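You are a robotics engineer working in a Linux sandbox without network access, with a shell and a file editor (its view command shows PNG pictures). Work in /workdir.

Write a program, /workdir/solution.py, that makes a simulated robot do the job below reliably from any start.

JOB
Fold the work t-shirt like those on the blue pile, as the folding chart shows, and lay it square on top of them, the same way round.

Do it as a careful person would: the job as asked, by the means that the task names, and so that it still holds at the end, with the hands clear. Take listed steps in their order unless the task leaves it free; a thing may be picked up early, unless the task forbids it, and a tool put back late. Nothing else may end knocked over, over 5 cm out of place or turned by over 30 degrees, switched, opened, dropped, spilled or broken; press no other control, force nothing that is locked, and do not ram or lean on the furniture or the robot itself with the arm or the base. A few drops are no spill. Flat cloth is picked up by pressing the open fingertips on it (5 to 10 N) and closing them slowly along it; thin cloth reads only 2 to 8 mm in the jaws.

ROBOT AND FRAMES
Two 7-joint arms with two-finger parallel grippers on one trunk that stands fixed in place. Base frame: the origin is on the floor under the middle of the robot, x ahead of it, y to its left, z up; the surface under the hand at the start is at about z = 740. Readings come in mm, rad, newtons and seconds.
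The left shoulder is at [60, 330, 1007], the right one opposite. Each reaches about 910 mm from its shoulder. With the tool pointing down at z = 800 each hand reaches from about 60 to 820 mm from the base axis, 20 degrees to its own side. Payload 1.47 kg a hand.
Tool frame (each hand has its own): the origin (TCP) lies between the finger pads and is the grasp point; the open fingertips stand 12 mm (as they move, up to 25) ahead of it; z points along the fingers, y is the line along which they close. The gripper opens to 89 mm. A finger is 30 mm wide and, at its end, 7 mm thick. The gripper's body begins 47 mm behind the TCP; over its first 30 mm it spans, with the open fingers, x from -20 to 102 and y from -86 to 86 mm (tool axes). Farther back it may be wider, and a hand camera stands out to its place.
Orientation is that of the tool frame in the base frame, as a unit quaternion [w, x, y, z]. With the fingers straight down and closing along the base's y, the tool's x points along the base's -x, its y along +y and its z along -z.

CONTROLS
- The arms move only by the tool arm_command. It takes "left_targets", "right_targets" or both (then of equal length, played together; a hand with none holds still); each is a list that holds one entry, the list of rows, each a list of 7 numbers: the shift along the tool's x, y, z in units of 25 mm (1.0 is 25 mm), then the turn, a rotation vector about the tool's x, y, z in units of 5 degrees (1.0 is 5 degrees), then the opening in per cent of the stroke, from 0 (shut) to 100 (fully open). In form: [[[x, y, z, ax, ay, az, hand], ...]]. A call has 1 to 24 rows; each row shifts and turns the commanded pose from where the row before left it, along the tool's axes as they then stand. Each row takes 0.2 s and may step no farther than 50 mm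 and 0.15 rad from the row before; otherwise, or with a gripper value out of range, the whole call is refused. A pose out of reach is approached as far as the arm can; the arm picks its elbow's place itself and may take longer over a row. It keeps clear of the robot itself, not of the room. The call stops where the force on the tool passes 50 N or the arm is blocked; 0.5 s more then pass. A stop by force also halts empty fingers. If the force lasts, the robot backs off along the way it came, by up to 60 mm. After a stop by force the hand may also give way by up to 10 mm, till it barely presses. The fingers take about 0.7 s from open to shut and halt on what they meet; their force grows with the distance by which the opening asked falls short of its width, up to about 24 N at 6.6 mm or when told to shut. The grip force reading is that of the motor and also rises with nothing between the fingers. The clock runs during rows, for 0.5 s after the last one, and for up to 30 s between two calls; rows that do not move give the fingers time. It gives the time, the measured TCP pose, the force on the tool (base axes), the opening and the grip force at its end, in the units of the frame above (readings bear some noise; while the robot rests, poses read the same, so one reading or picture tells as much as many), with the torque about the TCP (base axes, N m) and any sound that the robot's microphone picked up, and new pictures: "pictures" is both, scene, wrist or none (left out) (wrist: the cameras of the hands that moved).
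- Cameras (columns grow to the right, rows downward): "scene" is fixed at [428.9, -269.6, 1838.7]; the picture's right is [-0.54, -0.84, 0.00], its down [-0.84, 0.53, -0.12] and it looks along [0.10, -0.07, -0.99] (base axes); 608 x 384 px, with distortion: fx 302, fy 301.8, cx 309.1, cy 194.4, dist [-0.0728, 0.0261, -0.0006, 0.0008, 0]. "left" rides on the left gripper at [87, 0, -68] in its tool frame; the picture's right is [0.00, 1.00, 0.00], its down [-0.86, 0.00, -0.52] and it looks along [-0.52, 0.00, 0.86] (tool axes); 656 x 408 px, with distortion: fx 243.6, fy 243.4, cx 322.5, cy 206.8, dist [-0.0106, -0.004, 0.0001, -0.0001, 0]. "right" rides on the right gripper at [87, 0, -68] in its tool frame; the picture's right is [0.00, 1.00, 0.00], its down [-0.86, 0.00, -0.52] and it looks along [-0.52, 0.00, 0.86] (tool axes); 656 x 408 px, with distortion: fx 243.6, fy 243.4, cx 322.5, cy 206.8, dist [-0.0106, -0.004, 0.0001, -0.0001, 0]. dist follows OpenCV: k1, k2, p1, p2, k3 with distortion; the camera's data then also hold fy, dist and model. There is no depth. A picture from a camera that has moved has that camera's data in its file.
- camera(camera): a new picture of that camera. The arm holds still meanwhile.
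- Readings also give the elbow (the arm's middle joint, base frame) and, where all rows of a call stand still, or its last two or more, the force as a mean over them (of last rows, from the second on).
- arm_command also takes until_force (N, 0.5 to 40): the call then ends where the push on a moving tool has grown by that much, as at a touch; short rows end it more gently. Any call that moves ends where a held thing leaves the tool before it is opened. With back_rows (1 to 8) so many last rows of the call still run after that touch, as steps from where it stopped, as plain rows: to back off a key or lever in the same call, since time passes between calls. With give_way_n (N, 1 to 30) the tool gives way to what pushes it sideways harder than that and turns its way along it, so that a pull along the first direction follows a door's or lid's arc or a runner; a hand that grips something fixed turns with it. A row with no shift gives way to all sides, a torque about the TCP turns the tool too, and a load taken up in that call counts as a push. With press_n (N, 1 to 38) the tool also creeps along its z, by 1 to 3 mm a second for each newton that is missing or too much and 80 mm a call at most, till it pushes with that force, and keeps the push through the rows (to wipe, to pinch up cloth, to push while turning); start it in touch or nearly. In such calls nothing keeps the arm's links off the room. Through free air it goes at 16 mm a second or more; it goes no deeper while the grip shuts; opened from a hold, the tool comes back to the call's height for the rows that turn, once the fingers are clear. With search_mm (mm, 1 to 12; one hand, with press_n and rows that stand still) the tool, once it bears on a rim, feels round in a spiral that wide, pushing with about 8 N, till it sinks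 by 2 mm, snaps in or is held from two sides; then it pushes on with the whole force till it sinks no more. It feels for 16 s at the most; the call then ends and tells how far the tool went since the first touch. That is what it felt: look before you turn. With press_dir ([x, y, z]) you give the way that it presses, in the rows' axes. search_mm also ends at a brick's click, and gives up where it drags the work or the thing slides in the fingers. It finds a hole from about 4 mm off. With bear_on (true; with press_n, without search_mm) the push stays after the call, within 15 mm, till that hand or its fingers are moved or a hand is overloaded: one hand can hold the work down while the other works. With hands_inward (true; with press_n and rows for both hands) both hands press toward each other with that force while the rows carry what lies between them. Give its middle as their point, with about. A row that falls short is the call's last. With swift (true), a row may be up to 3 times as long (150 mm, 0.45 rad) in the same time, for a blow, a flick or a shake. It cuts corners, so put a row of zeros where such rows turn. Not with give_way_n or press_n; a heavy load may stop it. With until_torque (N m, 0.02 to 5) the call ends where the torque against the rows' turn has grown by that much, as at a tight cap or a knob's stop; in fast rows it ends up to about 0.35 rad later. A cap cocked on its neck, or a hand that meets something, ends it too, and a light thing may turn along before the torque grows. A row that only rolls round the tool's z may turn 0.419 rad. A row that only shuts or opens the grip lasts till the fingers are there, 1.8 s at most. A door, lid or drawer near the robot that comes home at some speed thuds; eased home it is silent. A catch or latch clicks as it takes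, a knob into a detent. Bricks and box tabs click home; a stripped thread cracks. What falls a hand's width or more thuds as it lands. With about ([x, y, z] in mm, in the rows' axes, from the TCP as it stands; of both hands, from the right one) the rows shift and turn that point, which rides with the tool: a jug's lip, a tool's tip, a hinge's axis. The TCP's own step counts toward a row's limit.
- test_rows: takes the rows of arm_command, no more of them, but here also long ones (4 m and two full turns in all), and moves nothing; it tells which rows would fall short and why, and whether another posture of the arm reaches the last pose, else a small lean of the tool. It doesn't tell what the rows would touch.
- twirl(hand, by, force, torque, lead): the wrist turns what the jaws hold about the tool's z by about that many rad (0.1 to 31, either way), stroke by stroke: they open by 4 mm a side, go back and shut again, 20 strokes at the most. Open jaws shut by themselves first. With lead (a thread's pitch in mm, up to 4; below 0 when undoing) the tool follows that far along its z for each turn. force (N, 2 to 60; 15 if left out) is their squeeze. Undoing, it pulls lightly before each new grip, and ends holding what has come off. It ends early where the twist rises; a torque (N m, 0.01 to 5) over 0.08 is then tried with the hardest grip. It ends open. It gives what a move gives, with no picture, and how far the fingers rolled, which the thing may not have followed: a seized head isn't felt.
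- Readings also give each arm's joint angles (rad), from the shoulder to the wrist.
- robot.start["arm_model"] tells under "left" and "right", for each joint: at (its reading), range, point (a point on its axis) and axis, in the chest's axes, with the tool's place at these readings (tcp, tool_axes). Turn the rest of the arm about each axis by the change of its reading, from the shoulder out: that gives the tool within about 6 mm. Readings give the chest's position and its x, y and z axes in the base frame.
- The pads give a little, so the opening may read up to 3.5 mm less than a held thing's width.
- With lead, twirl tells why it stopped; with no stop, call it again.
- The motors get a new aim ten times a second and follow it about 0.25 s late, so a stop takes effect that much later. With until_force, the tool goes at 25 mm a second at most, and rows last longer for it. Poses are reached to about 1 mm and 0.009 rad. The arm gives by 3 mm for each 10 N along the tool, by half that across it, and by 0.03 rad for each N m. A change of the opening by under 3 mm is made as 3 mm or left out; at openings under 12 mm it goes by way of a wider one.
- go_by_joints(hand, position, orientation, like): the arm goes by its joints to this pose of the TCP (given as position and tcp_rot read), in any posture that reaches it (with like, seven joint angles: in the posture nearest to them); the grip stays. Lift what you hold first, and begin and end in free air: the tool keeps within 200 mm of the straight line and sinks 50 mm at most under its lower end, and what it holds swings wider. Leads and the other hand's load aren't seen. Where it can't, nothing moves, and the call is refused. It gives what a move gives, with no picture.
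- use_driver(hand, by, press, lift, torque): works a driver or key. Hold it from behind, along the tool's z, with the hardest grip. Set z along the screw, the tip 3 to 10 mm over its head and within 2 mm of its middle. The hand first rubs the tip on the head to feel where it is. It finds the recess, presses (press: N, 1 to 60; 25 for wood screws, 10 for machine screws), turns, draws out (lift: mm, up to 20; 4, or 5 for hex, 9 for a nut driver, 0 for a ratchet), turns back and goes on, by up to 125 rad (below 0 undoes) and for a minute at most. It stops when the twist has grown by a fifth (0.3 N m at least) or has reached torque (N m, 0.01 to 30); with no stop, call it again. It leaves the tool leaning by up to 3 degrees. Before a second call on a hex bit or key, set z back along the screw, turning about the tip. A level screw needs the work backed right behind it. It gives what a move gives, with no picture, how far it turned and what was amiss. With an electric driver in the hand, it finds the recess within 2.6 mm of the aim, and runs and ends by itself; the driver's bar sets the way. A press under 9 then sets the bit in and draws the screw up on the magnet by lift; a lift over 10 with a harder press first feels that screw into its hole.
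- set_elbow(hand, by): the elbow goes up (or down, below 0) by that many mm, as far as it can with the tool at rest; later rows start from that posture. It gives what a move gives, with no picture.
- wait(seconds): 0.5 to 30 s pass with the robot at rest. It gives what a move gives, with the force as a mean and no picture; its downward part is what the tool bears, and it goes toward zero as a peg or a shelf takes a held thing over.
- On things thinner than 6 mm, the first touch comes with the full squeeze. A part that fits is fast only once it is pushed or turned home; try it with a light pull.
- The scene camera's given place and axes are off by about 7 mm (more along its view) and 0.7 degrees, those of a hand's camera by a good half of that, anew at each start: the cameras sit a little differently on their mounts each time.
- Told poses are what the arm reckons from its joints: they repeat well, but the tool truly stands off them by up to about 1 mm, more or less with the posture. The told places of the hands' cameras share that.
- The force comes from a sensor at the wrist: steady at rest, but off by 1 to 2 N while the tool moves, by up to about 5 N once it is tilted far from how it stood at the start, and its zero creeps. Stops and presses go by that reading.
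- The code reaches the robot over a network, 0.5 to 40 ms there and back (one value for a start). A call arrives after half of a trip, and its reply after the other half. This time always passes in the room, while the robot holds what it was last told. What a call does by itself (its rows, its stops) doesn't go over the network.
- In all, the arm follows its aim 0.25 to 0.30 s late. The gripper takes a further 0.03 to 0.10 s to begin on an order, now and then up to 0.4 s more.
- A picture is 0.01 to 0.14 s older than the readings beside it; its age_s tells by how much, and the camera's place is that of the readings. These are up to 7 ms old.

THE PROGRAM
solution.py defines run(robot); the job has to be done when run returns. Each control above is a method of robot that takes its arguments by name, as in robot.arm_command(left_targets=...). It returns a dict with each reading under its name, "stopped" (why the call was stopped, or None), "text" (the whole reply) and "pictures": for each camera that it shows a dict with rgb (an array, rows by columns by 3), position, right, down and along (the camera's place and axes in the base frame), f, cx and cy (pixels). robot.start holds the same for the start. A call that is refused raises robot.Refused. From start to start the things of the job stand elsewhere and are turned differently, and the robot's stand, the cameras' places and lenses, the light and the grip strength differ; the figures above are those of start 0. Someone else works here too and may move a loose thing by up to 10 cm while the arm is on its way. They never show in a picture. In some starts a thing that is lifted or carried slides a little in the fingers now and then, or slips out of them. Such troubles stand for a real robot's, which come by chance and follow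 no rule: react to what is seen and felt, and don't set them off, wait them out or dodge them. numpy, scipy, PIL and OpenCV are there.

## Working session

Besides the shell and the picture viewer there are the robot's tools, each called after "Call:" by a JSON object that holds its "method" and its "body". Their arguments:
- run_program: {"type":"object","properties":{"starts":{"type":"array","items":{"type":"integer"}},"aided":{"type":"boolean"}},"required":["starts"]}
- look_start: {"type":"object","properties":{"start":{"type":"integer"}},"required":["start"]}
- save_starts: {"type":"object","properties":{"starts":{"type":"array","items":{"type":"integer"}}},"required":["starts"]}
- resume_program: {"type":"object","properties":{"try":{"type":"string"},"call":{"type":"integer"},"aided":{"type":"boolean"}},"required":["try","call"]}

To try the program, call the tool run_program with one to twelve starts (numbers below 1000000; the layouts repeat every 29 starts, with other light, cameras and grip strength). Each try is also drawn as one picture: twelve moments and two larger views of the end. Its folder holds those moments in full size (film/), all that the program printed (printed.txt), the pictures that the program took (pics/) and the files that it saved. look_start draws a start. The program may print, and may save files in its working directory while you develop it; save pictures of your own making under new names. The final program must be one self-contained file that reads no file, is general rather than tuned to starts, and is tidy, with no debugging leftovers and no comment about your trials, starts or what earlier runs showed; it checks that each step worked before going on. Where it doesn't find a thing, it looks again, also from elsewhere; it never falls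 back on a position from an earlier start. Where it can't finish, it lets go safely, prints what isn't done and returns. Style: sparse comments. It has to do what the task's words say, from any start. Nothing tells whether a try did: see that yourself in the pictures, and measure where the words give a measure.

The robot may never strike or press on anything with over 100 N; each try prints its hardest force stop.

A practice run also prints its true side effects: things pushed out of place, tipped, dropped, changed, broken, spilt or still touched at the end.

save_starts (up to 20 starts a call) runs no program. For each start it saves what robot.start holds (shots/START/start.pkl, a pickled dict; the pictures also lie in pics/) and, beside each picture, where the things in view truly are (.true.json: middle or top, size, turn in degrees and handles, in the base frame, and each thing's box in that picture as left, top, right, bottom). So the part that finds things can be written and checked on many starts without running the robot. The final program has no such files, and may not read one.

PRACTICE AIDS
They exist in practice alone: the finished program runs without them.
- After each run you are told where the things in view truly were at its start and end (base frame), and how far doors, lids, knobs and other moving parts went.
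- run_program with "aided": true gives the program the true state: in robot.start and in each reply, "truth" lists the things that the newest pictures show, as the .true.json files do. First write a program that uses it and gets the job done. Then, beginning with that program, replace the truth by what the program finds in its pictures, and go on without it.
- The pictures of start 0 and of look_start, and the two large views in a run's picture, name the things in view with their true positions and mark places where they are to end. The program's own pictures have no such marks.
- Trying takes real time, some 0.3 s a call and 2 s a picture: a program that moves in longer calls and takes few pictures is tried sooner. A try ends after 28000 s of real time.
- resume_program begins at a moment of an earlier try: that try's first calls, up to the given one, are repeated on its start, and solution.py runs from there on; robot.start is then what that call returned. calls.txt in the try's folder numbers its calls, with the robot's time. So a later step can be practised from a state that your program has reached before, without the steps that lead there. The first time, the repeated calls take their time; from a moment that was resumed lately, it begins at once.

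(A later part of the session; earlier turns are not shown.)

```bash
cd /workdir/dev; cat p4_hands.py
```

```text
# ---------------------------------------------------------------- handling cloth

class Pinch:
    """A pinch at an edge: the inner finger pins the cloth, the outer one slides up to it along the table.

    Far from the shoulder the jaws are skewed so that the tool can lean for reach with both fingers down.
    """

    def __init__(self, hand, edge, inward, camera, gap=45.0, deep=35.0, rise=2.0, scoop=3.0, cant=0.0):
        self.hand, self.edge, self.outward = hand, edge, -inward
        self.spot, self.rise, self.level = edge + deep * inward, rise, TABLE - 2.5
        skew, tilt = np.mgrid[-60:61:5, -32:33:2].reshape(2, -1)
        ways, asides = unit(heading(inward) + skew), tilt[:, None] * unit(heading(inward) + skew + 90)
        gaps = np.minimum(gap / np.cos(np.radians(skew)), max(gap, 70.0))
        first = [pose(self.spot - w * g / 2, TABLE, 0, g, a + w * math.degrees(rise / g))
                 for w, g, a in zip(ways, gaps, asides)]
        last = [pose(self.spot, TABLE, 0, 0, a + w * scoop) for w, a in zip(ways, asides)]
        lacking = np.maximum(reach(hand, first)[1], 0) + np.maximum(reach(hand, last)[1], 0)
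        best = (np.hypot(skew / 2.5, tilt - cant) + 20 * lacking).argmin()
        self.inward, self.aside, self.gap, self.skew = ways[best], asides[best], gaps[best], skew[best]
        # Sliding outward under load close to the shoulder would wedge the arm.
        radial = self.spot - SHOULDER[hand][:2]
        self.wedges = length(radial) < 470 and radial @ self.inward > 0.5 * length(radial)
        self.give, self.ease, self.scoop = (0.3, 1.0, 0.0) if self.wedges else (0.0, 0.0, scoop)
        self.grip = self.spot - self.give * self.gap * self.inward
        self.yaw = jaw_yaw(hand, heading(inward), camera) + self.skew

    def pose(self, share=1.0, wiggle=0.0):
        """The pose with a share of the first gap left."""
        gap = share * self.gap
        lean = min(math.atan(self.rise / (gap + 7)), max(math.atan(self.rise / (self.gap + 7)), math.radians(self.scoop)))
        middle = self.spot - self.inward * (gap / 2 + (1 - share) * self.give * self.gap)
        leaning = pose(middle, 0, self.yaw + wiggle, gap, math.degrees(max(lean, -0.1)) * self.inward + self.aside)
        return standing(self.hand, leaning, self.level + (1 - share) * self.ease)

    def balance(self, push, torque):
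        """Corrects height and lean from what the wrist feels; tells whether both fingers bore well."""
        inner = 0.5 + (torque[0] * self.inward[1] - torque[1] * self.inward[0]) / max(push, 2.0) / (self.gap + 7)
        change = 0.0 if push < 2 else 1.4 if inner > 0.8 else -0.9 if inner < 0.1 else 0.0
        self.rise += change
        self.level = max(self.level + np.clip(0.3 * (push - PRESS), -2.5, 6.0) - 0.5 * max(change, 0), TABLE - 6)
        return not change and abs(push - PRESS) < 4


class Worker:
    """Looking and the basic moves with cloth."""

    def __init__(self, robot):
        self.arms = Arms(robot)
        self.mounts = dict.fromkeys(HANDS)
        self.offset = np.zeros(2)
        self.views()

    def views(self):
        pictures = self.arms.reply["pictures"]
        for h in HANDS:
            if h in pictures and self.mounts[h] is None and self.arms.gap(h) > OPEN - 1:
                self.mounts[h] = find_mount(pictures[h])
        return [View(pictures[h], np.zeros(6) if self.mounts[h] is None else self.mounts[h], self.arms.gap(h))
                for h in HANDS if h in pictures]

    def lookout(self, hand, xy):
        return pose(xy + self.offset, 1190, wrap(-90, MID_YAW[hand]), OPEN, (0, 14))

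    def look(self, **places):
        """Pictures from the hands, high over their places."""
        at = self.arms.at
        self.arms.move({h: changed(at[h], z=max(at[h][2], 900)) for h in places},
                       {h: self.lookout(h, xy) for h, xy in places.items()}, {"rows": 2}, pictures="wrist")
        return self.views()

    def pinch(self, *pinches, least=1.8, watch=True):
        """Press the open fingertips on the cloth and close them along it, till each holds at least that much."""
        arms = self.arms

        def above(height):
            return {p.hand: changed(p.pose(), z=p.pose()[2] + height) for p in pinches}

        arms.move(above(80), above(40) | {"rows": 2}, pictures="wrist" if watch else None)
        if any(arms.miss(p.hand) > 8 for p in pinches):
            raise Trouble("a hand cannot reach the cloth")
        if watch:
            depth = depth_map(Plan(self.views()).cloth)
            for p in pinches:
                outline_along(depth, p.edge, p.outward, 22.0)
        free = {p.hand: (arms.force(p.hand)[2], arms.torque(p.hand)) for p in pinches}
        arms.move(above(8), above(0) | {"rows": 2})
        for _ in range(4):
            if all([p.balance(arms.force(p.hand)[2] - free[p.hand][0], arms.torque(p.hand) - free[p.hand][1])
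                    for p in pinches]):
                break
            arms.move(above(0) | {"rows": 2})
        arms.move(*[{p.hand: p.pose(share, 1.5 * (k % 2)) for p in pinches}
                    for k, share in enumerate([1, 0.8, 0.6, 0.4, 0.2, 0, 0, 0])],
                  **({"press_n": PRESS} if any(p.wedges for p in pinches) else {}))
        self.check_grip([p.hand for p in pinches], least)

    def check_grip(self, hands, least=0.8):
        for h in hands:
            if self.arms.gap(h) < least:
                raise Trouble(f"the {h} hand holds too little cloth")

    def swing(self, goals, height):
        """Carry what the hands hold over to the goals in an arc."""
        starts = {h: self.arms.at[h] for h in goals}
        legs = []
        for turn in np.linspace(0, math.pi, 7)[1:]:
            share, up = (1 - math.cos(turn)) / 2, [0, 0, height * math.sin(turn), 0, 0, 0, 0]
            legs.append({h: p + share * (goals[h] - p) + up for h, p in starts.items()})
        self.arms.move(*legs, step=25)

    def release(self, hands, way, follow):
        """Open the hands and draw them off along a way, then up."""
        def gone(by, rise):
            return {h: changed(self.arms.at[h], by * way, z=self.arms.at[h][2] + rise, gap=40) for h in hands}

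        self.arms.move(gone(0, 0) | {"rows": 2}, gone(follow, 5) | {"step": 25}, gone(follow + 10, 90))

    def smooth_off(self, way, follow, z):
        """Open both hands ahead of the trailing finger, which then strokes the held end flat."""
        def gone(by, height):
            return {h: changed(self.arms.at[h], (by + 22) * way, z=height, gap=50) for h in HANDS}

        self.arms.move(gone(0, z) | {"rows": 3}, gone(follow, z) | {"step": 22}, gone(follow + 10, z + 90))

    def let_go(self):
        """Set down whatever the hands hold, open them and lift them clear."""
        arms = self.arms
        arms.at = {h: arms.read_pose(h, p[3], p[4]) for h, p in arms.at.items()}
        holding = [h for h in HANDS if arms.at[h][4] == 0 and arms.gap(h) > 0.8]
        if holding and all(arms.at[h][2] > TABLE + 40 for h in holding):
            with suppress(Trouble):
                arms.move({h: changed(arms.at[h], z=TABLE + 25) for h in holding}, until_force=8)
        for h, away in (("right", -70), ("left", 70)):
            p = changed(arms.at[h], z=arms.at[h][2] + 4, gap=max(arms.at[h][4], 45))
            with suppress(Trouble):
                arms.move({h: p, "rows": 3}, {h: changed(p, z=max(p[2], PILE_TOP + 70))},
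                          {h: changed(p, (0, away), z=max(p[2], 950))})
                arms.reposture(h, arms.at[h])
```

```bash
cd /workdir/dev; cat p5_job.py
```

```text
# ---------------------------------------------------------------- the job

FOLD = 138.0
HEM_FOLD = 116.0
PAUSE = 14
HEM_TO = 135.0
GRIP = (70.0, 50.0, 34.0)
DRAG_IN = 60.0
SPREAD = 4.0
STROKE = 17.0
LAST = 2.0
SHOULDER_FOLD = 138.0
LOOK_OFFSETS = ((0, 0), (50, -40), (-40, -60))
FAR, NEAR = -1, 1


class Folder(Worker):
    """Each step looks first: it returns True if its work is done, else it does it and is called again."""

    def __init__(self, robot):
        super().__init__(robot)
        self.shirt = self.pile = self.home = self.plan = self.near = None
        self.round = 0

    def achieve(self, step, *args):
        """Repeats a step till it is done; after trouble the hands let go and look from elsewhere."""
        offsets = list(LOOK_OFFSETS)
        for self.round in range(6):
            self.offset = np.array(offsets[0], float)
            try:
                if step(*args):
                    return
            except Trouble as trouble:
                offsets.pop(0)
                if not offsets:
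                    raise
                print(f"Trying again: {trouble}.")
                self.let_go()
            self.plan = None
        raise Trouble("repeating the step does not help")

    def look_at_shirt(self, top):
        if self.plan is None:
            F = self.shirt
            self.plan = Plan(self.look(left=np.minimum(F.at(0, top), (np.inf, 340)), right=F.at(0, top + 360)))
        axis = cells(self.shirt.at(0, np.arange(100, 300, 10)))
        return next((m for m in blobs(self.plan) if probe(m.astype(float), axis).mean() > 0.5), None)

    def survey(self, top=200):
        """The shirt's region and its depth map."""
        mask = self.look_at_shirt(top)
        if mask is None:
            raise Trouble("the shirt is not where it was laid")
        return mask, depth_map(mask)

    def refit(self, depth, *parts):
        """Moves the shirt's frame to where parts of its outline fit, if they do; gives the share that fits."""
        frame, share = fit_outline(depth, self.shirt, *joined(*parts))
        if share > 0.35:
            self.shirt = frame
        return share

    def side_at(self, depth, s, b):
        """The a of the shirt's outline on one side."""
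        F = self.shirt
        return F.of(outline_along(depth, F.at(s * FOLD, b), s * F.left, 150))[0]

    def end_at(self, depth, a, b, way):
        """The b of the shirt's outline near a place, toward the collar (way 1) or the hem (-1)."""
        F = self.shirt
        return F.of(outline_along(depth, F.at(a, b), way * F.up, 120))[1]

    def centre(self, depth, last):
        """Sets the shirt's frame between its folded sides, which have to be straight down to b = last."""
        F, bs = self.shirt, np.linspace(70, last, 12)
        near, far = (np.array([self.side_at(depth, s, b) for b in bs]) for s in (NEAR, FAR))
        if np.percentile(np.abs(near - far - FOLD - HEM_FOLD), 80) > 55:
            raise Trouble("the sides are not folded straight")
        slope, a = least_squares(lambda v: v[0] * bs + v[1] - (near + far) / 2, [0, 0], loss="soft_l1", f_scale=3).x
        self.shirt = F = Frame(F.at(a, 0), F.angle - math.degrees(slope))
        top = np.median([self.end_at(depth, a, 20, 1) - np.interp(abs(a), *LAID_LINE.T) for a in range(-100, 101, 10)])
        self.shirt = Frame(F.at(0, top), F.angle)
        return self.shirt

    def find_things(self):
        """Looks over the whole table; gives the shirt's region."""
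        arms, first = self.arms, {"right": (480, -560), "left": (520, 420)}
        arms.move({h: changed(arms.at[h], z=1150) for h in HANDS})
        for h, xy in first.items():
            arms.reposture(h, self.lookout(h, xy))
        views = self.look(**first) + self.look(left=(560, 150), right=(560, -210))
        plan = Plan(views)
        self.near = near_edge(plan)
        share, self.pile, _ = find_pile(Plan(views, PILE_TOP - 20))
        if share < 0.55:
            raise Trouble("the pile is not to be seen")
        for mask in blobs(plan):
            if probe(mask.astype(float), cells([self.pile.at(0, PILE_MIDDLE)]))[0] < 0.5:
                return mask
        raise Trouble("the shirt is not to be seen")

    def lies_spread(self):
        mask = self.look_at_shirt(200)
        if mask is None:
            return False
        if shows_print(self.plan, mask):
            raise Trouble("the shirt lies face up")
        # Where the table's edge is far from the robot, the near side hangs over it.
        sides = [side(s * HALF_BODY, 340, 620) for s in ((FAR, NEAR) if self.near < 260 else (FAR,))]
        return self.refit(depth_map(mask), across(BODY_LENGTH, 120), *sides) > 0.55

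    def spread(self):
        """Takes the shirt by the shoulders and lays it out face down, with the collar to the left."""
        if self.shirt is not None and self.lies_spread():
            return True
        mask = self.find_things()
        F, share = find_shoulders(mask)
        if share < 0.45:
            raise Trouble("the shirt's shoulders are not to be seen")
        flip, depth, pinches = 1 if self.shirt is None else -1, depth_map(mask), []
        for h, s in (("left", flip), ("right", -flip)):
            out = unit(F.angle + s * 14)
            edge = outline_along(depth, F.at(s * 235, np.interp(235, *TOP_LINE.T)), out)
            pinches.append(Pinch(h, edge, -out, F.angle + flip * 90, deep=37))
        self.arms.move({p.hand: changed(p.pose(), z=950) for p in pinches})
        self.pinch(*pinches)
        self.lay(*pinches)

    def lay(self, left, right):
        half, bearing = length(left.spot - right.spot) / 2, heading(left.spot - right.spot)

        def both(middle, angle, z, slack=1, twist=0, splay=0):
            return {p.hand: pose(middle + s * (half - slack) * unit(angle), z, angle + s * (180 + twist) + p.skew, 0,
                                 s * splay * unit(angle)) for p, s in ((left, 1), (right, -1))}

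        x, hang, turning = 490 if self.near < 225 else 505, BODY_LENGTH - 96, abs(bearing) > 40
        top = TABLE + hang + 40
        first = SHOULDER["left"][1] - math.sqrt(825 ** 2 - (x + half - SHOULDER["left"][0]) ** 2)
        last = first + hang + 5
        self.arms.move(both((left.spot + right.spot) / 2, bearing, 830, slack=4), both((520, 50), 90 * turning, 1130),
                       both((500, 30), 60 * turning, top - 20), both((x, -40), 30 * turning, top + 10, twist=10),
                       both((x, first + 40), 0, top + 10, twist=10), both((x, first), 0, top, twist=10) | {"step": 15},
                       {"rows": 6})
        self.shirt = Frame((x, last + 96), 90)
        self.arms.move(both((x, first + 45), 0, top - 50, twist=10), both((x, last - 200), 0, 935, twist=10, splay=30),
                       both((x, last), 0, TABLE + 16, slack=0, twist=10, splay=30), step=40)
        self.release(HANDS, unit(90), 20)

    def open_shoulders(self):
        """Brushes the shoulders flat where they have fallen back over the shirt, while one hand holds it down."""
        (_, depth), F = self.survey(), self.shirt
        top = np.interp(128, *LAID_LINE.T)
        lacks = {a: self.end_at(depth, a, 70, 1) - top for a in (FAR * 128, NEAR * 128)}
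        legs = [leg for a, lack in lacks.items() if lack > max(20, 10 * self.round) for leg in self.sweep(a, top, lack)]
        if not legs:
            if self.refit(depth, top_line(190, LAID_LINE), side(-HALF_BODY, 340, 620)) < 0.35:
                raise Trouble("the shirt does not lie flat")
            return True
        self.arms.reposture("right", changed(legs[0]["right"], z=950))
        self.arms.move(*legs)

    def sweep(self, a, top, lack):
        F, first, low = self.shirt, top + 2 * lack + 20, TABLE + 6.5 - 0.5 * min(self.round, 2)
        hold = standing("right", pose(F.at(0.8 * a, 450), 0, -180, 30, 12 * F.up), TABLE + 0.5)
        off, high = {"right": changed(hold, z=800)}, low + 0.14 * lack

        def brush(b, z, lean, gap=0):
            return {"left": pose(F.at(a, b), z, 180, gap, lean * F.up)}

        return [brush(first + 5, 800, 10) | off, brush(first + 5, 770, 10) | {"right": changed(hold, z=hold[2] + 8)},
                brush(first, low + 1, 10) | {"right": hold, "rows": 2}, brush(top + 1.6 * lack, low, 10) | {"step": 25},
                brush(top + 0.9 * lack, high, 5) | {"step": 25}, brush(top - 25, high - 2, -10) | {"step": 25},
                brush(top - 40, 785, 0, 20) | {"rows": 2}, brush(top - 40, 815, 0, 20) | off]

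    def fold_side(self, s):
        """Folds one side in by shoulder and hem; the far side also draws the shirt fully onto the table."""
        (_, depth), F = self.survey(), self.shirt
        if all(s * self.side_at(depth, s, b) < FOLD + 45 for b in (400, 500, 600)):
            if s == FAR:
                self.refit(depth, top_line(130, LAID_LINE), side(-(FOLD + HEM_FOLD) / 2, 360, 620, -HEM_FOLD))
            return True
        out, G = s * F.left, F
        lines = SHOULDER_FOLD, HEM_FOLD - 3 if s == FAR else self.side_at(depth, FAR, 610) + 2 * HEM_FOLD - 3
        # Where creases have drawn the hem's corner in, it is pulled out to its place.
        short = np.clip(BODY_LENGTH - 30 - self.end_at(depth, s * 170, BODY_LENGTH - 30, -1), 0, 60)
        width = s * self.side_at(depth, s, 610 - short)
        slack = np.array([s * np.clip(HALF_BODY - 10 - width, 0, 40), short])
        pinches = [Pinch("left", F.at(s * 240, 125), -out, 90, gap=40, rise=0),
                   Pinch("right", F.at(s * width, 610 - short), -out, 90)]
        self.pinch(*pinches, watch=False)
        if length(slack) > 8:
            lifted = changed(self.arms.at["right"], z=TABLE + 10)
            self.arms.move({"right": lifted}, {"right": changed(lifted, F.at(*1.3 * slack) - F.origin)}, step=15)
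        if s == FAR:
            by = {"left": 565 - F.at(0, 125)[0], "right": max(515, self.near + 265) - F.at(0, 610)[0]}
            at = self.arms.at
            self.arms.move({h: changed(at[h], z=TABLE + 10) for h in HANDS},
                           {h: changed(at[h], (by[h] + 18) * out, z=TABLE + 10) for h in HANDS}, step=20)
            chest, hem = F.at(0, 125) + by["left"] * out, F.at(0, 610) + by["right"] * out
            self.shirt = G = Frame(chest + 125 * unit(heading(chest - hem)), heading(chest - hem))
        goals = {}
        for p, stretch, line in zip(pinches, ((0, -3), slack + (0, 3)), lines):
            a, b = F.of((p.spot + p.grip) / 2) + stretch
            goals[p.hand] = pose(G.at(2 * s * line - a, b), TABLE + 12, p.yaw + G.angle - F.angle, 0)
        self.swing(goals, 40)
        self.release(HANDS, -out, 35)

    def fold_sleeves(self):
        (mask, _), F = self.survey(), self.shirt
        points, done = F.of(GRID[mask & (GRID[..., 0] > self.near + 25)]), True
        for s in (FAR, NEAR):
            a, b = points[(points[:, 1] < 380) & (s * points[:, 0] > FOLD + 20 + 8 * self.round)].T
            if len(a) < 20:
                continue
            tip, line, done = (s * a).max(), 2 * FOLD - 216, False
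            b = b[s * a > tip - 30].mean()
            p = Pinch("left", F.at(s * tip, b), -s * F.left, 90)
            self.pinch(p, least=1.0)
            self.swing({"left": pose(F.at(s * (2 * line - tip + 35), b), TABLE + 15, p.yaw, 0)}, 0.6 * (tip - line - 29))
            self.release(["left"], -s * F.left, 35)
        return done

    def take_end(self, depth, b, inset, least, cant=0.0, **how):
        """Pinches both corners of the end that lies near b; gives the pinches."""
        F, pinches = self.shirt, []
        for h, s, aside in (("right", NEAR, (-80, -120)), ("left", FAR, (0, 0))):
            a = self.side_at(depth, s, b - 40) - s * inset
            pinches.append(Pinch(h, F.at(a, self.end_at(depth, a, b, -1)), F.up, 0, cant=cant * (s == NEAR), **how))
            self.arms.reposture(h, changed(pinches[-1].pose(), aside, z=880))
        self.pinch(*pinches, least=least)
        return pinches

    def fold_hem(self):
        """Lifts the hem, draws the shirt toward the middle of the table and lays the hem below the collar."""
        (mask, depth), F, arms = self.survey(200 if self.round == 0 else 100), self.shirt, self.arms
        if np.percentile(F.of(GRID[mask])[:, 1], 99) < 500:
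            self.centre(depth, 320)
            if not all(abs(self.end_at(depth, a, PILE_LENGTH, -1) - PILE_LENGTH) < 40 for a in (-100, 0, 100)):
                raise Trouble("the folded shirt has not the length of the others")
            return True
        F = self.centre(depth, 620)
        pinches = self.take_end(depth, BODY_LENGTH, 23, 3.0, cant=-8, gap=62, deep=50, rise=5, scoop=10)
        middle, held = np.mean([F.of(p.spot) for p in pinches], 0)

        def both(frame, b, z, shift=0, lean=0):
            return {p.hand: pose(frame.at(F.of(p.spot)[0] + shift, b), z, p.yaw, 0, lean * F.up * (p.hand == "right"))
                    for p in pinches}

        arms.move(both(F, held, 800), both(F, held - 15, 1080, 15, 25), both(F, held - 215, 1000, 15, 25), {"rows": 2},
                  step=30, pictures="wrist")
        self.check_grip(HANDS)
        cloth = Plan(self.views()).cloth
        a, b = F.of(GRID[cloth]).T
        guess = Frame(F.at(0, np.percentile(b[(np.abs(a) < 100) & (b > 0)], 0.1)), F.angle)
        G, _ = fit_outline(depth_map(cloth), guess, *joined(top_line(130, LAID_LINE), side(FOLD, 70, 200), side(-FOLD, 70, 200)))
        self.shirt = G = Frame(G.at(0, 60) + 60 * F.up, F.angle)
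        arms.move(both(G, HEM_TO + 140, 935, -middle, 25), both(G, HEM_TO + 50, 850, -middle, 25),
                  both(G, HEM_TO, TABLE + 28, -middle, 12), step=30)
        self.smooth_off(F.up, 60, TABLE + 21)

    def look_at_pile(self, loaded):
        """Finds the pile anew, with or without the folded shirt on it; gives its frame and its points."""
        views, arms, middle = [], self.arms, self.pile.at(0, PILE_MIDDLE)
        if length(arms.at["right"][:2] - middle) > 300:
            arms.reposture("right", self.lookout("right", middle + (0, -55)))
        for aside in (-55, 110, -180):
            views += self.look(right=middle + (0, aside))
            self.pile_plan = Plan(views, PILE_TOP + (10 if loaded else -20))
            share, frame, points = find_pile(self.pile_plan, self.pile.angle)
            if share > (0.3 if loaded else 0.6):
                self.pile = frame
                return frame, points
        raise Trouble("the pile is not to be seen")

    def slide_pile(self, goal, loaded):
        """Slides the pile sideways by the foot of its lowest shirt."""
        (P, points), arms = self.look_at_pile(loaded), self.arms

        def beyond(frame, s):
            return np.percentile(s * frame.of(points)[:, 0], 99.7) - HALF_PILE

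        s = max((1, -1), key=lambda s: beyond(goal, s))
        if beyond(goal, s) < 24 + 4 * self.round:
            if abs(goal.of(P.at(0, 0))[1]) > (40 if loaded else 90) or abs(wrap(P.angle - goal.angle)) > 20:
                raise Trouble("the pile has not come to its place")
            return True

        def pusher(frame, off, z=None):
            p = pose(frame.at(s * (HALF_PILE + 15 + off), PILE_MIDDLE), TABLE, frame.angle - 180 + s * 90, OPEN, -s * 8 * frame.left)
            return {"right": standing("right", p, TABLE + 3) if z is None else changed(p, z=z)}

        clear = max(beyond(P, s), 0) + 28
        arms.move(pusher(P, clear, 1000), pusher(P, clear, PILE_TOP + 45))
        if arms.move(pusher(P, clear, TABLE + 15), until_force=8)["stopped"]:
            raise Trouble("the hand met something beside the pile")
        arms.move(pusher(P, clear) | {"rows": 2}, pusher(P, 5), pusher(goal, 5), step=22, until_force=20)
        self.pile = Frame(goal.origin + arms.at["right"][:2] - pusher(goal, 5)["right"][:2], goal.angle)
        arms.move(pusher(self.pile, 40, TABLE + 9), pusher(self.pile, 40, 950))

    def fetch_pile(self):
        """Brings the pile to where both hands reach over it."""
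        if self.home is None:
            self.home, _ = self.look_at_pile(False)
        x = self.home.at(0, PILE_MIDDLE)[0]
        spot = max(x + np.clip(470 - x, -50, 50), self.near + 200), self.shirt.at(0, PILE_LENGTH)[1] - 250
        return self.slide_pile(Frame(spot + PILE_MIDDLE * self.home.up, self.home.angle), False)

    def turn_over(self):
        """Lifts the shirt by its fold and lays it on the pile, collar first and face up."""
        mask, arms, P = self.look_at_shirt(100), self.arms, self.pile
        if mask is None:
            return True
        depth = depth_map(mask)
        F = self.centre(depth, 320)
        pinches = self.take_end(depth, PILE_LENGTH, GRIP[2], 5.0, gap=GRIP[0], deep=GRIP[1], rise=9, scoop=14)
        middle, held = np.mean([F.of(p.spot) for p in pinches], 0)
        turn, hang = wrap(P.angle + 180 - F.angle, 90), held + 8

        def both(place, share, z, lean=0):
            G = Frame(place, F.angle + share * turn)
            return {p.hand: pose(G.at((F.of(p.spot)[0] - middle) * (1 + share * SPREAD / 110), (1 - 2 * share) * (F.of(p.spot)[1] - held)), z,
                                 p.yaw + share * turn, 0, lean * G.up * (p.hand == "right")) for p in pinches}

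        high, lifted, first = PILE_TOP + hang + 55, F.at(middle, held - 180), P.at(-5, -20 - DRAG_IN)
        last = PILE_MIDDLE + (held - GRIP[1]) / 2 + LAST
        arms.move(both(F.at(middle, held), 0, 800, 5), both(F.at(middle, held - 80), 0.1, 930, 25), both(lifted, 0.25, high, 25), step=30)
        self.check_grip(HANDS, 3.0)
        arms.move(*[both(lifted + t * (first - lifted) - (50 * math.sin(math.pi * t), 0), 0.25 + 0.75 * t, high, max(25 - 60 * t, 0))
                    for t in np.linspace(0.2, 1, 5)], {"rows": PAUSE}, step=30)
        self.check_grip(HANDS, 3.0)
        arms.move(both(first, 1, PILE_TOP + hang), both(P.at(0, last - 90 - DRAG_IN), 1, PILE_TOP + 85), step=25)
        arms.move(both(P.at(0, last - 25), 1, PILE_TOP + 35), both(P.at(0, last), 1, PILE_TOP + 17), step=20)
        self.smooth_off(-P.up, GRIP[1] + 15, PILE_TOP + STROKE)

    def check_stack(self):
        """Looks whether the shirt lies face up and within the pile's outline."""
        P, points = self.look_at_pile(True)
        sizes = np.ptp(np.percentile(P.of(points), [0.5, 99.5], axis=0), axis=0)
        if max(sizes - (2 * HALF_PILE, PILE_LENGTH)) > 50:
            raise Trouble("the shirt stands out over the pile")
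        if not shows_print(self.pile_plan, length(GRID - P.at(0, PILE_MIDDLE)) < HALF_PILE):
            raise Trouble("the shirt's front does not show")
        return True

    def work(self, *steps):
        """Does the steps in their order; where one fails, lets go and tells what is left undone."""
        for k, (_, *step) in enumerate(steps):
            try:
                self.achieve(*step)
            except Exception as trouble:
                print(f"Stopped: {trouble}. Not done: {'; '.join(what for what, *_ in steps[k:])}.")
                with suppress(Exception):
                    self.let_go()
                return False
        return True


def run(robot):
    folder = Folder(robot)
    done = folder.work(("lay the shirt out face down", folder.spread),
                       ("brush its shoulders flat", folder.open_shoulders),
                       ("fold the far side in", folder.fold_side, FAR),
                       ("fold the near side in", folder.fold_side, NEAR),
                       ("fold the sleeves in", folder.fold_sleeves),
                       ("fold the hem up", folder.fold_hem),
                       ("bring the pile within reach", folder.fetch_pile),
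                       ("turn the shirt over onto the pile", folder.turn_over))
    if folder.home is not None:
        done &= folder.work(("slide the pile back to its place", folder.slide_pile, folder.home, done))
    if done and folder.work(("lay the shirt square and face up", folder.check_stack)):
        print("The shirt lies folded on the pile.")
```

```bash
cd /workdir/dev; cat p2_eyes.py p3_find.py
```

```text
# ---------------------------------------------------------------- cameras

CAMERA_PLACE = np.array([86.5, 0.0, -68.4])
CAMERA_AXES = np.array([[0, 1, 0], [-0.8561, 0, -0.5168], [-0.5168, 0, 0.8561]])
CELL = 2.0
ORIGIN = np.array([100.0, -1000.0])
GRID = ORIGIN + CELL * np.stack(np.mgrid[:476, :876], -1).astype(np.float32)


def pixels(picture, points):
    """Pixel places of points given in a camera's axes."""
    depth = np.maximum(points[..., 2:], 1.0)
    xy = np.clip(points[..., :2] / depth, -2.0, 2.0)
    r2 = (xy * xy).sum(-1, keepdims=True)
    k1, k2 = picture["dist"][:2]
    return xy * (1 + k1 * r2 + k2 * r2 * r2) * [picture["f"], picture["fy"]] + [picture["cx"], picture["cy"]]


def probe(image, uv):
    return ndimage.map_coordinates(image, [uv[..., 1], uv[..., 0]], order=1, mode="nearest")


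def in_camera(points, mount):
    """Tool-frame points in the axes of a hand camera that is off its mount by (shift, turn)."""
    return (points - CAMERA_PLACE - mount[:3]) @ CAMERA_AXES.T @ Rotation.from_rotvec(mount[3:]).as_matrix()


def find_mount(picture):
    """How a hand camera sits on its mount, from the outline of the open fingers in its picture."""
    edges = [((12, 45.1, 11.9), (-12, 45.1, 11.9), 10), ((-15.6, 45.1, 8), (-15.6, 45.1, -15), 10),
             ((14.2, 48.1, 11.9), (14.2, 51.1, 11.9), 5), ((15, 52.2, 9), (15, 52.2, -2), 7)]
    points = np.concatenate([np.linspace(a, b, n) * [1, s, 1] for s in (1, -1) for a, b, n in edges])
    ways = np.concatenate([np.tile(np.subtract(b, a) * [1, s, 1], (n, 1)) for s in (1, -1) for a, b, n in edges])

    def seen(p, mount=np.zeros(6)):
        return pixels(picture, in_camera(p, mount))

    normal = (seen(points + 0.01 * ways) - seen(points))[:, ::-1] * [1, -1]
    inside = seen(np.sign(points) * [0, 46, 0] + [5, 0, 0])
    normal *= (np.sign(((seen(points) - inside) * normal).sum(1)) / length(normal))[:, None]
    light = picture["rgb"].max(2).astype(np.float32)
    soft, sharp = cv2.GaussianBlur(np.log(light + 8), (0, 0), 1.5), cv2.GaussianBlur(light, (0, 0), 0.7)
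    shifts = np.mgrid[-14:14.1:1.4, -14:14.1:1.4, -14:14.1:1.4].reshape(3, -1).T
    uv = seen(points - shifts[:, None])
    contrast = np.clip(probe(soft, uv + 2.5 * normal) - probe(soft, uv - 2.5 * normal), -0.3, 0.6).mean(1)
    if contrast.max() < 0.4:
        return None
    mount, span = np.r_[shifts[contrast.argmax()], 0, 0, 0], np.arange(-4, 4.01, 0.25)
    for _ in range(2):
        line = seen(points, mount)[:, None] + span[:, None] * normal[:, None]
        rise = probe(sharp, line + normal[:, None]) - probe(sharp, line - normal[:, None])
        weight = np.clip(rise - 0.6 * rise.max(1, keepdims=True), 0, None)[..., None] + 1e-9
        edge = (weight * line).sum(1) / weight.sum(1)
        mount = least_squares(lambda m: np.r_[((seen(points, m) - edge) * normal).sum(1), m[:3] / 8, m[3:] / 0.005],
                              mount, loss="soft_l1", f_scale=0.5).x
    return mount


class View:
    """One picture of a hand camera, with the camera's place corrected for its mount."""

    def __init__(self, picture, mount, gap=OPEN):
        self.picture = picture
        told = np.array([picture["right"], picture["down"], picture["along"]])
        self.place = picture["position"] + mount[:3] @ CAMERA_AXES.T @ told
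        self.axes = Rotation.from_rotvec(mount[3:]).as_matrix().T @ told
        self.rgb = picture["rgb"].astype(np.float32)
        self.clear = np.full(self.rgb.shape[:2], 255, np.uint8)
        for s in (1, -1):
            tip = tip_length(gap) + 2.5
            finger = np.array([(x, s * (gap / 2 + y), z) for x in (-19, 19) for y, z in ((-2, tip), (12, tip), (-2, -40), (40, -40))])
            cv2.fillConvexPoly(self.clear, cv2.convexHull(pixels(picture, in_camera(finger, mount)).astype(np.int32)), 0)
        self.clear[335:] = 0
        self.clear = cv2.erode(self.clear, np.ones((5, 5), np.uint8), borderValue=0)

    def project(self, xy, z):
        points = np.concatenate([xy, np.broadcast_to(z, xy.shape[:-1])[..., None]], -1)
        return pixels(self.picture, (points - self.place) @ self.axes.T)


def cells(xy):
    return (np.asarray(xy) - ORIGIN)[..., ::-1] / CELL


class Plan:
    """A top view of the plane at height z, each place taken from the picture that sees it most squarely."""

    def __init__(self, views, z=TABLE + 4):
        self.views = views
        self.rgb = np.zeros(GRID.shape[:2] + (3,), np.float32)
        self.cloth = np.zeros(GRID.shape[:2], bool)
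        best = np.zeros(GRID.shape[:2])
        for view in views:
            uv = view.project(GRID, z).astype(np.float32)
            rgb = cv2.remap(view.rgb, uv, None, cv2.INTER_LINEAR)
            clear = cv2.remap(view.clear, uv, None, cv2.INTER_NEAREST) > 0
            worth = clear / np.hypot(length(GRID - view.place[:2]), 0.5 * (view.place[2] - z))
            take = worth > best
            self.rgb[take], self.cloth[take], best[take] = rgb[take], is_blue(rgb, clear)[take], worth[take]
        self.seen = best > 0
        self.cloth = ndimage.binary_opening(self.cloth, iterations=1)


def is_blue(rgb, valid):
    red, green, blue = np.moveaxis(cv2.GaussianBlur(rgb, (0, 0), 0.6), -1, 0)
    tint = (blue - red) / (red + green + blue + 20)
    cloth, table = valid & (tint > 0.08) & (blue > 1.12 * green), valid & (tint < -0.01)
    if cloth.sum() < 200 or table.sum() < 200:
        return cloth
    limit = 0.6 * np.median(tint[table]) + 0.4 * np.median(tint[cloth])
    return valid & (tint > max(limit, 0.03)) & (blue > 1.04 * green)


# ---------------------------------------------------------------- finding things

# The flat shirt: across from its middle, and down from the collar's points.
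TOP_LINE = np.array([(0, 20), (45, 15), (79, 0), (200, 83), (356, 208)], float)
LAID_LINE = np.array([(0, 22), (45, 16), (78, 0), (110, 20), (140, 32), (200, 54)], float)
HALF_BODY = 236.0
BODY_LENGTH = 675.0
PILE_LINE = np.array([(0, 13), (40, 10), (67, 0), (85, 16), (130, 29)], float)
HALF_PILE = 140.0
PILE_LENGTH = 362.0
PILE_MIDDLE = 178.0
PILE_TOP = TABLE + 59


class Frame:
    """Garment coordinates: a runs to the left when looking toward the collar, b toward the hem."""

    def __init__(self, origin, angle):
        self.origin, self.angle = np.array(origin, float), angle
        self.up, self.left = unit(angle), unit(angle + 90)

    def at(self, a, b):
        return self.origin + np.multiply.outer(a, self.left) - np.multiply.outer(b, self.up)

    def of(self, xy):
        return np.stack([(xy - self.origin) @ self.left, (self.origin - xy) @ self.up], -1)


def blobs(plan, least=300e2):
    """Cloth regions of at least that area, largest first."""
    labels, count = ndimage.label(plan.cloth)
    masks = [ndimage.binary_fill_holes(labels == k) for k in 1 + np.flatnonzero(
        np.bincount(labels.ravel(), minlength=count + 1)[1:] * CELL ** 2 > least)]
    return sorted(masks, key=np.sum, reverse=True)


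def depth_map(mask):
    """Distance into a region from its outline; negative outside."""
    inside, outside = (cv2.distanceTransform(m.astype(np.uint8), cv2.DIST_L2, 5) for m in (mask, ~mask))
    return CELL * np.where(mask, inside - 0.5, 0.5 - outside)


def outline_along(depth, start, way, span=70.0):
    """Where the region ends, going along a unit direction, within span of start."""
    steps = np.arange(-span, span, 0.5)
    inside = probe(depth, cells(start + steps[:, None] * way)) > 0
    ends = steps[:-1][inside[:-1] & ~inside[1:]]
    if not len(ends):
        raise Trouble("an edge of the shirt is not where it should be")
    return start + way * ends[np.abs(ends).argmin()]


def near_edge(plan):
    """The x of the table's near edge."""
    red = np.where(plan.seen & ~plan.cloth, np.log(plan.rgb[..., 0] + 10), np.nan)
    xs, ys = GRID[2:-2, 0, 0], GRID[0, :, 1]
    rise = np.nan_to_num(red[4:] - red[:-4])[:, (ys > -600) & (ys < 400)].clip(0, 0.4).mean(1)
    return xs[(xs < 420) & (rise > 0.2)].max(initial=xs[0]) - CELL


def shows_print(plan, mask):
    """Whether the light lettering of the shirt's front shows in a region."""
    red = plan.rgb[..., 0][depth_map(mask) > 20]
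    return (red > 2.2 * np.median(red) + 10).sum() * CELL ** 2 > 300


def top_line(reach, line=TOP_LINE):
    """Points and outward normals along the shirt's top outline, out to a = +-reach."""
    a = np.arange(-reach, reach + 1.0, 10.0)
    b = np.interp(np.abs(a), *line.T)
    normal = np.c_[np.gradient(b, a), -np.ones_like(a)]
    return np.c_[a, b], normal / length(normal)[:, None]


def find_shoulders(mask):
    """The frame that puts collar, shoulders and sleeve tops on the region's outline, and the share that fits."""
    depth = depth_map(mask)
    points, normal = top_line(330)

    def fit(frame, width):
        off = [probe(depth, cells(frame.at(*(points + s * normal).T))) + s for s in (-12, 12)]
        return np.exp(-0.5 * (off[0] ** 2 + off[1] ** 2) / width ** 2).mean()

    rim = GRID[::3, ::3][np.abs(depth[::3, ::3]) < 3]
    options = []
    for angle in range(0, 360, 4):
        frame = Frame((0, 0), angle)
        origins = rim - frame.at(*TOP_LINE[2])
        off = [probe(depth, cells(origins[:, None] + frame.at(*(points + s * normal)[::2].T))) + s for s in (-12, 12)]
        score = np.exp(-0.5 * (off[0] ** 2 + off[1] ** 2) / 12 ** 2).mean(1)
        options.append((score.max(), *origins[score.argmax()], angle))
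    fits = [minimize(lambda v: -fit(Frame(v[:2], v[2]), 7.0), v[1:], method="Nelder-Mead",
                     options={"initial_simplex": v[1:] + np.r_[np.zeros((1, 3)), np.diag([5, 5, 2])], "xatol": 0.1, "fatol": 1e-3})
            for v in np.array(sorted(options, reverse=True)[:8])]
    best = min(fits, key=lambda f: f.fun)
    return Frame(best.x[:2], wrap(best.x[2])), -best.fun


def fit_outline(depth, guess, points, normal, width=8.0):
    """The frame near the guess that puts the points on a region's outline, and the share that fits."""
    def fit(v, width):
        frame = Frame(v[:2], v[2])
        off = [probe(depth, cells(frame.at(*(points + s * normal).T))) + s for s in (-6, 6)]
        return -np.exp(-0.25 * (off[0] ** 2 + off[1] ** 2) / width ** 2).mean()

    v = np.r_[guess.origin, guess.angle]
    for w in (3 * width, width):
        best = minimize(fit, v, args=(w,), method="Nelder-Mead",
                        options={"initial_simplex": v + np.r_[np.zeros((1, 3)), np.diag([6, 6, 1.5])], "xatol": 0.05, "fatol": 1e-4})
        v = best.x
    return Frame(v[:2], v[2]), -best.fun


def side(a, first, last, last_a=None):
    """Points and outward normals along one side of a garment."""
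    b = np.arange(first, last + 1.0, 20.0)
    return np.c_[np.linspace(a, last_a or a, len(b)), b], np.c_[0 * b + np.sign(a), 0 * b]


def joined(*parts):
    return [np.concatenate(p) for p in zip(*parts)]


def across(b, reach):
    """Points and outward normals along a garment's lower end."""
    a = np.arange(-reach, reach + 1.0, 20.0)
    return np.c_[a, 0 * a + b], np.c_[0 * a, 0 * a + 1]


def find_pile(plan, like=None):
    """The share that fits, frame and points of the topmost shirt on the pile (turned about like that, if given)."""
    outline = joined(top_line(125, PILE_LINE), side(HALF_PILE, 50, 340), side(-HALF_PILE, 50, 340),
                     across(PILE_LENGTH, 120))
    fits = [(0.0, None, None)]
    for mask in blobs(plan, 700e2):
        middle, _, angle = cv2.minAreaRect(GRID[mask].astype(np.float32))
        depth = depth_map(mask)
        for turn in angle + np.arange(0, 360, 90):
            if like is None or abs(wrap(turn - like)) < 45:
                frame, share = fit_outline(depth, Frame(middle + unit(turn) * PILE_MIDDLE, wrap(turn)), *outline, 5.0)
                fits.append((share, frame, GRID[mask]))
    return max(fits, key=lambda f: f[0])
```

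```bash
cd /workdir/dev; cat dbg.py var.py exp.py b.sh mk.sh m.sh lg.sh; cat fin.py prof.py flat.py; ls /workdir; ls /workdir/runs 2>/dev/null | tail -20
```

```text
import time, json
T0 = time.time()
def log(*a):
    with open("log.txt", "a") as f:
        print(*a, file=f)

def things(r):
    t = r.get("truth") or []
    return t["things"] if isinstance(t, dict) else t

def note(A, tag, full=False):
    r = A.reply
    t = next((x for x in things(r) if x["name"] == "work t-shirt"), None)
    log("%-8s t=%.0f real=%d" % (tag, r["time_s"], time.time() - T0), " | ".join("%s w=%.1f miss=%.1f" % (h[0], r[h + "_width"], A.miss(h)) for h in HANDS),
        *([np.array(t["own_corners"], int).tolist(), np.array(t["neck"], int).tolist(), t["top_z"]] if t else []))
    if full and t:
        log("   T", json.dumps({"tag": tag, "shirt": t, "pile": [x for x in things(r) if x["name"].startswith("folded")]}))

PIC = [0]
_send = Arms.send
def send(self, path, pictures, options):
    done = _send(self, path, pictures, options)
    for line in self.reply["text"].split("\n"):
        if not line.startswith(("stops so far", "time_s", "left_", "right_", "chest", "truth", "left joints", "right joints")):
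            log("  !", "t=%.1f" % self.reply["time_s"], line[:220])
    if self.reply["stopped"] and "reach" not in self.reply["stopped"]:
        for h in path[0]:
            log("   stop", h, *[np.round(self.reply[h + k], 2).tolist() for k in ("_position", "_wrist_force", "_ft_torque", "_joint angles", "_elbow")], tool_poses(h, path[-1][h])[0].round())
    return done
Arms.send = send

def hook(cls, name, after=None, before=None):
    f = getattr(cls, name)
    def g(self, *a, **k):
        if before: before(self, *a, **k)
        r = f(self, *a, **k)
        if after: after(self, r, *a, **k)
        return r
    g.__name__ = name
    setattr(cls, name, g)

fr = lambda F: "%s %.1f" % (F.origin.round(), F.angle)
hook(Worker, "check_grip", before=lambda W, *a, **k: note(W.arms, "grip"))
hook(Folder, "achieve", before=lambda W, step, *a: log("--", step.__name__, *[x for x in a if isinstance(x, int)], "t=%.0f" % W.arms.reply["time_s"]))
hook(Worker, "let_go", before=lambda W: log("LET GO", __import__("traceback").format_exc()[-430:]))
hook(Folder, "sweep", before=lambda W, a, top, lack: log("lack", a, round(lack)))
hook(Folder, "refit", after=lambda W, r, *a: log("refit", fr(W.shirt), round(r, 2)))
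def after_centre(W, F, depth, last):
    log("centre", fr(F), [[round(W.side_at(depth, s, b)) for s in (1, -1)] for b in np.linspace(70, last, 5 if last > 400 else 3)],
        [round(W.end_at(depth, a, last + 45, -1)) for a in (-100, 0, 100)])
hook(Folder, "centre", after=after_centre)
_find_pile = find_pile
def find_pile(*a):
    s, P, pts = _find_pile(*a)
    log("pile", P and (P.at(0, 178).round(), round(P.angle, 1)), round(s, 2))
    return s, P, pts
def after_pile(W, r, loaded):
    P = r[0]
    log("   true", [(np.array(x["centre"], int).tolist(), x["yaw"]) for x in things(W.arms.reply) if x["name"].startswith("folded")], "extent", np.percentile(P.of(r[1])[:, 0], [0.3, 99.7]).round())
    if loaded:
        note(W.arms, "on pile" if not getattr(W, "seen", 0) else "end", True)
        log("   P", json.dumps({"tag": "on pile" if not getattr(W, "seen", 0) else "end", "position": np.array(W.arms.reply["pictures"]["right"]["position"]).tolist()}))
        if not getattr(W, "seen", 0) and PROFILE:
            A, c = W.arms, P.at(0, 178)
            back = A.at["left"]
            both = lambda dx, z: {h: pose(c + (dx, s * 330), z, s * 270, OPEN, (0, -s * 45)) for h, s in (("left", 1), ("right", -1))}
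            home = dict(A.at)
            try:
                A.move(both(-30, 1000))
                A.move(both(0, 830), {"rows": 2}, pictures="wrist")
                A.move(both(-30, 1000), home)
            except Trouble:
                W.let_go()
        W.seen = 1
hook(Folder, "look_at_pile", after=after_pile)
def before_pinch(W, *ps, **k):
    log("pinch", [(p.spot.round().tolist(), int(p.skew)) for p in ps])
hook(Worker, "pinch", before=before_pinch)
_fs = Folder.fold_side
def fold_side(W, s):
    depth = W.survey()[1]
    try:
        log("corner", s, round(W.end_at(depth, s * 170, 645, -1)), round(W.side_at(depth, s, 580)))
    except Trouble:
        pass
    return _fs(W, s)
Folder.fold_side = fold_side
PROFILE = True
_run = run
def run(robot):
    v = VARIANTS[round(10 * robot.start["left_position"][0]) % len(VARIANTS)]
    log("variant   ", v)
    globals().update(v)
    try:
        _run(robot)
    except Exception:
        import traceback
        log(traceback.format_exc()[-700:])
        print("FAILED")
VARIANTS = [{}, dict(HEM_FOLD=110)]

import pickle
STATES = {514: ((514, 528), 87.5, 296), 484: ((484, 514), 89.2, 196)}
def run(robot):
    W = Folder(robot); A = W.arms
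    key = min(STATES, key=lambda k: abs(k - robot.start["right_position"][0]))
    o, ang, W.near = STATES[key]
    W.shirt = Frame(o, ang)
    W.plan = Plan(W.views())
    log("start", robot.start["right_position"], robot.start["time_s"])
    _move = A.move
    def split(*legs, **k):
        if len(legs) < 8:
            return _move(*legs, **k)
        for leg in legs:
            parts = [leg]
            if "step" in leg and "left" in leg:
                p0 = A.at["left"]; n = max(1, round(length(leg["left"][:2] - p0[:2]) / 30))
                parts = [{"left": p0 + (leg["left"] - p0) * (i + 1) / n, "step": leg["step"]} for i in range(n)]
            for part in parts:
                _move(part, **k)
                log("  ", W.shirt.of(A.at["left"][:2]).round(), "z %.1f" % (A.at["left"][2] - TABLE), "true z %.1f" % (A.read_pose("left", 180, A.gap("left"))[2] - TABLE), "w", A.gap("left"), "L", A.force("left"), "R", A.force("right"))
    if SPLIT:
        A.move = split
    W.achieve(W.open_shoulders)
SPLIT = True
#!/bin/bash
cd /workdir/dev; ./mk.sh p0_head.py p1_arms.py p2_eyes.py p3_find.py p4_hands.py p5_job.py dbg.py var.py
#!/bin/bash
cd /workdir/dev; cat "$@" > ../solution.py; python3 -m py_compile ../solution.py; date
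#!/bin/bash
cd /workdir/dev; N=${N:-14} python3 mock.py 036_start1109 "$1"
#!/bin/bash
# lg.sh RUN [grep -v pattern]
for d in $(ls -d /workdir/runs/$1* | sort -t t -k4 -n); do echo "== $(basename $d)"; cat $d/log.txt | sed 's/np.float64//g;s/np.int64//g;s/array//g;s/ Fz=[-0-9.]*//g;s/ g=[0-9]*//g;s/, /,/g' | grep -v -E "${2:-^$}" | cut -c1-${W:-170}; done
from off import *
import re
# fin.py RUN [tag]: packet on the pile, with the outline of the pile's top shirt as measured before
tag=sys.argv[2] if len(sys.argv)>2 else 'on pile'
ims=[];labs=[]
for d in dirs(sys.argv[1]):
    L=open(d+'/log.txt').read().replace('np.float64','').replace('array','').split('\n')
    Ps=[json.loads(l[5:]) for l in L if l.startswith('   P')]
    Ps=[p for p in Ps if p['tag']==tag]
    if not Ps: continue
    pos=np.array(Ps[-1]['position'])
    g=[os.path.basename(p)[:3] for p in sorted(glob.glob(d+'/pics/*_right.json')) if length(np.array(json.load(open(p))['position'])-pos)<0.2][-1]
    k=next(i for i,l in enumerate(L) if l.startswith('-- turn_over'))
    piles=[l for l in L[:k] if l.startswith('pile')]
    v=[float(x) for x in re.findall(r'-?\d+\.?\d*',piles[-1] if tag=='on pile' else piles[1])]
    c=np.array(v[:2]); ang=v[2]
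    T=[json.loads(l[5:]) for l in L if l.startswith('   T')]
    t=[x for x in T if x['tag']==tag][-1]
    if tag!='on pile' and t['pile']:
        top=max(t['pile'],key=lambda p:p['centre'][2])
        if top['centre'][2]>785: c=np.array(top['centre'][:2]); ang=top['yaw']+90
    P=Frame(c+178*unit(ang),ang)
    plan=Plan(views(d,[g]),float(os.environ.get('Z',815)))
    res=float(os.environ.get('RES',1.1))
    a,b=np.meshgrid(np.arange(200,-200,-res),np.arange(-50,420,res))
    uv=cells(P.origin+a[...,None]*P.left-b[...,None]*P.up).astype(np.float32)
    med=np.median(plan.rgb[plan.cloth].max(1))
    im=np.ascontiguousarray(np.clip(255*(cv2.remap(plan.rgb,uv,None,cv2.INTER_CUBIC).clip(0)*(160/med)/255)**0.9,0,255).astype(np.uint8)[...,::-1])
    px=lambda a,b:(int((200-a)/res),int((b+50)/res))
    cv2.rectangle(im,px(143,-8),px(-143,364),(0,255,0),1)
    for p in t['shirt']['corners']: cv2.circle(im,px(*P.of(np.array(p[:2]))),3,(0,0,255),-1)
    for p in t['shirt']['own_corners']: cv2.circle(im,px(*P.of(np.array(p[:2]))),3,(0,255,255),1)
    cv2.circle(im,px(*P.of(np.array(t['shirt']['neck'][:2]))),3,(255,255,255),-1)
    print(os.path.basename(d),L[0][11:],'corners',[P.of(np.array(p[:2])).round().astype(int).tolist()+[int(p[2]-799)] for p in t['shirt']['corners']],'neck',P.of(np.array(t['shirt']['neck'][:2])).round(),'top',t['shirt']['top_z']-799)
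    ims.append(im);labs.append(os.path.basename(d)[4:]+' top %d'%(t['shirt']['top_z']-799))
sheet(ims,int(os.environ.get('C',4)),'/workdir/v/a.png',labs)
from off import *
from ov import bright
ims=[];labs=[]
for d in dirs(sys.argv[1]):
  for h,s in (('left',-1),('right',1)):
    ps=[p for p in sorted(glob.glob(d+f'/pics/*_{h}.json')) if json.load(open(p))['along'][2]>-0.7 and s*json.load(open(p))['along'][1]>0.5 and json.load(open(p))['position'][2]<1000]
    for p in ps[-1:]:
        im=cv2.imread(p.replace('json','png'))[int(os.environ.get('R0',195)):int(os.environ.get('R1',295)),175:475][::-1,::-1]
        ims.append(bright(cv2.resize(im,None,fx=1.35,fy=1.35,interpolation=cv2.INTER_CUBIC))); labs.append(os.path.basename(d)[4:]+' '+h)
sheet(ims,4,'/workdir/v/a.png',labs)
from off import *
import re
# state after open_shoulders
ims=[];labs=[]
for run in sys.argv[1:]:
  for d in dirs(run):
    L=open(d+'/log.txt').read().replace('np.float64','').replace('array','').split('\n')
    try:
        k0=next(i for i,l in enumerate(L) if l.startswith('-- open_sh')); k=next(i for i,l in enumerate(L) if l.startswith('-- fold_side'))
    except StopIteration: continue
    v=[float(x) for x in re.findall(r'-?\d+\.?\d*',[l for l in L[:k] if l.startswith('refit')][-1])]
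    lacks=[l[5:] for l in L[k0:k] if l.startswith('lack')]
    t=float(L[k].split('t=')[1])
    calls=[l for l in open(d+'/calls.txt')]
    gs=[g for g in groups(d) if len(glob.glob(f'{d}/pics/{g}_[lr]*t.json'))==2 and all(1230<json.load(open(p))['position'][2] and json.load(open(p))['along'][2]<-0.93 for p in glob.glob(f'{d}/pics/{g}_[lr]*t.json'))]
    F=Frame(v[:2],v[2])
    best=None
    for g in gs[2:7]:
        plan=Plan(views(d,[g])); m=next((m for m in blobs(plan) if probe(m.astype(float),cells(F.at(0,np.arange(100,300,10)))).mean()>0.5),None)
        if m is None: continue
        dep=depth_map(m)
        try: w=F.of(outline_along(dep,F.at(-236,500),-F.left,150))[0]
        except Trouble: break
        if w>-190 or abs(w+236)>40: break
        best=g,plan,dep
    if not best: continue
    g,plan,dep=best
    def e(a,b,way,span=120):
        try: return F.of(outline_along(dep,F.at(a,b),way,span))
        except Trouble: return np.array([0,0])
    print(os.path.basename(d),g,v[3],lacks,'hem',[int(e(a,675,-F.up)[1]) for a in (-190,-100,0,100,190)],'sides',[[int(e(s*236,b,s*F.left)[0]) for b in (380,500,600)] for s in (-1,1)])
    ims.append(Canvas(plan,(170,850),(-230,580),2.6).im);labs.append(os.path.basename(d)+'/'+g)
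sheet(ims,5,'/workdir/v/a.png',labs)
__pycache__
dev
pics
runs
shots
solution.py
start0
v
039_start1135
039_start1136
039_start1137
039_start1138
039_start1139
039_start1140
040_start1141
040_start1142
040_start1143
040_start1144
040_start1145
040_start1146
040_start1147
040_start1148
040_start1149
040_start1150
040_start1151
040_start1152
041_start1142
042_start1150
```

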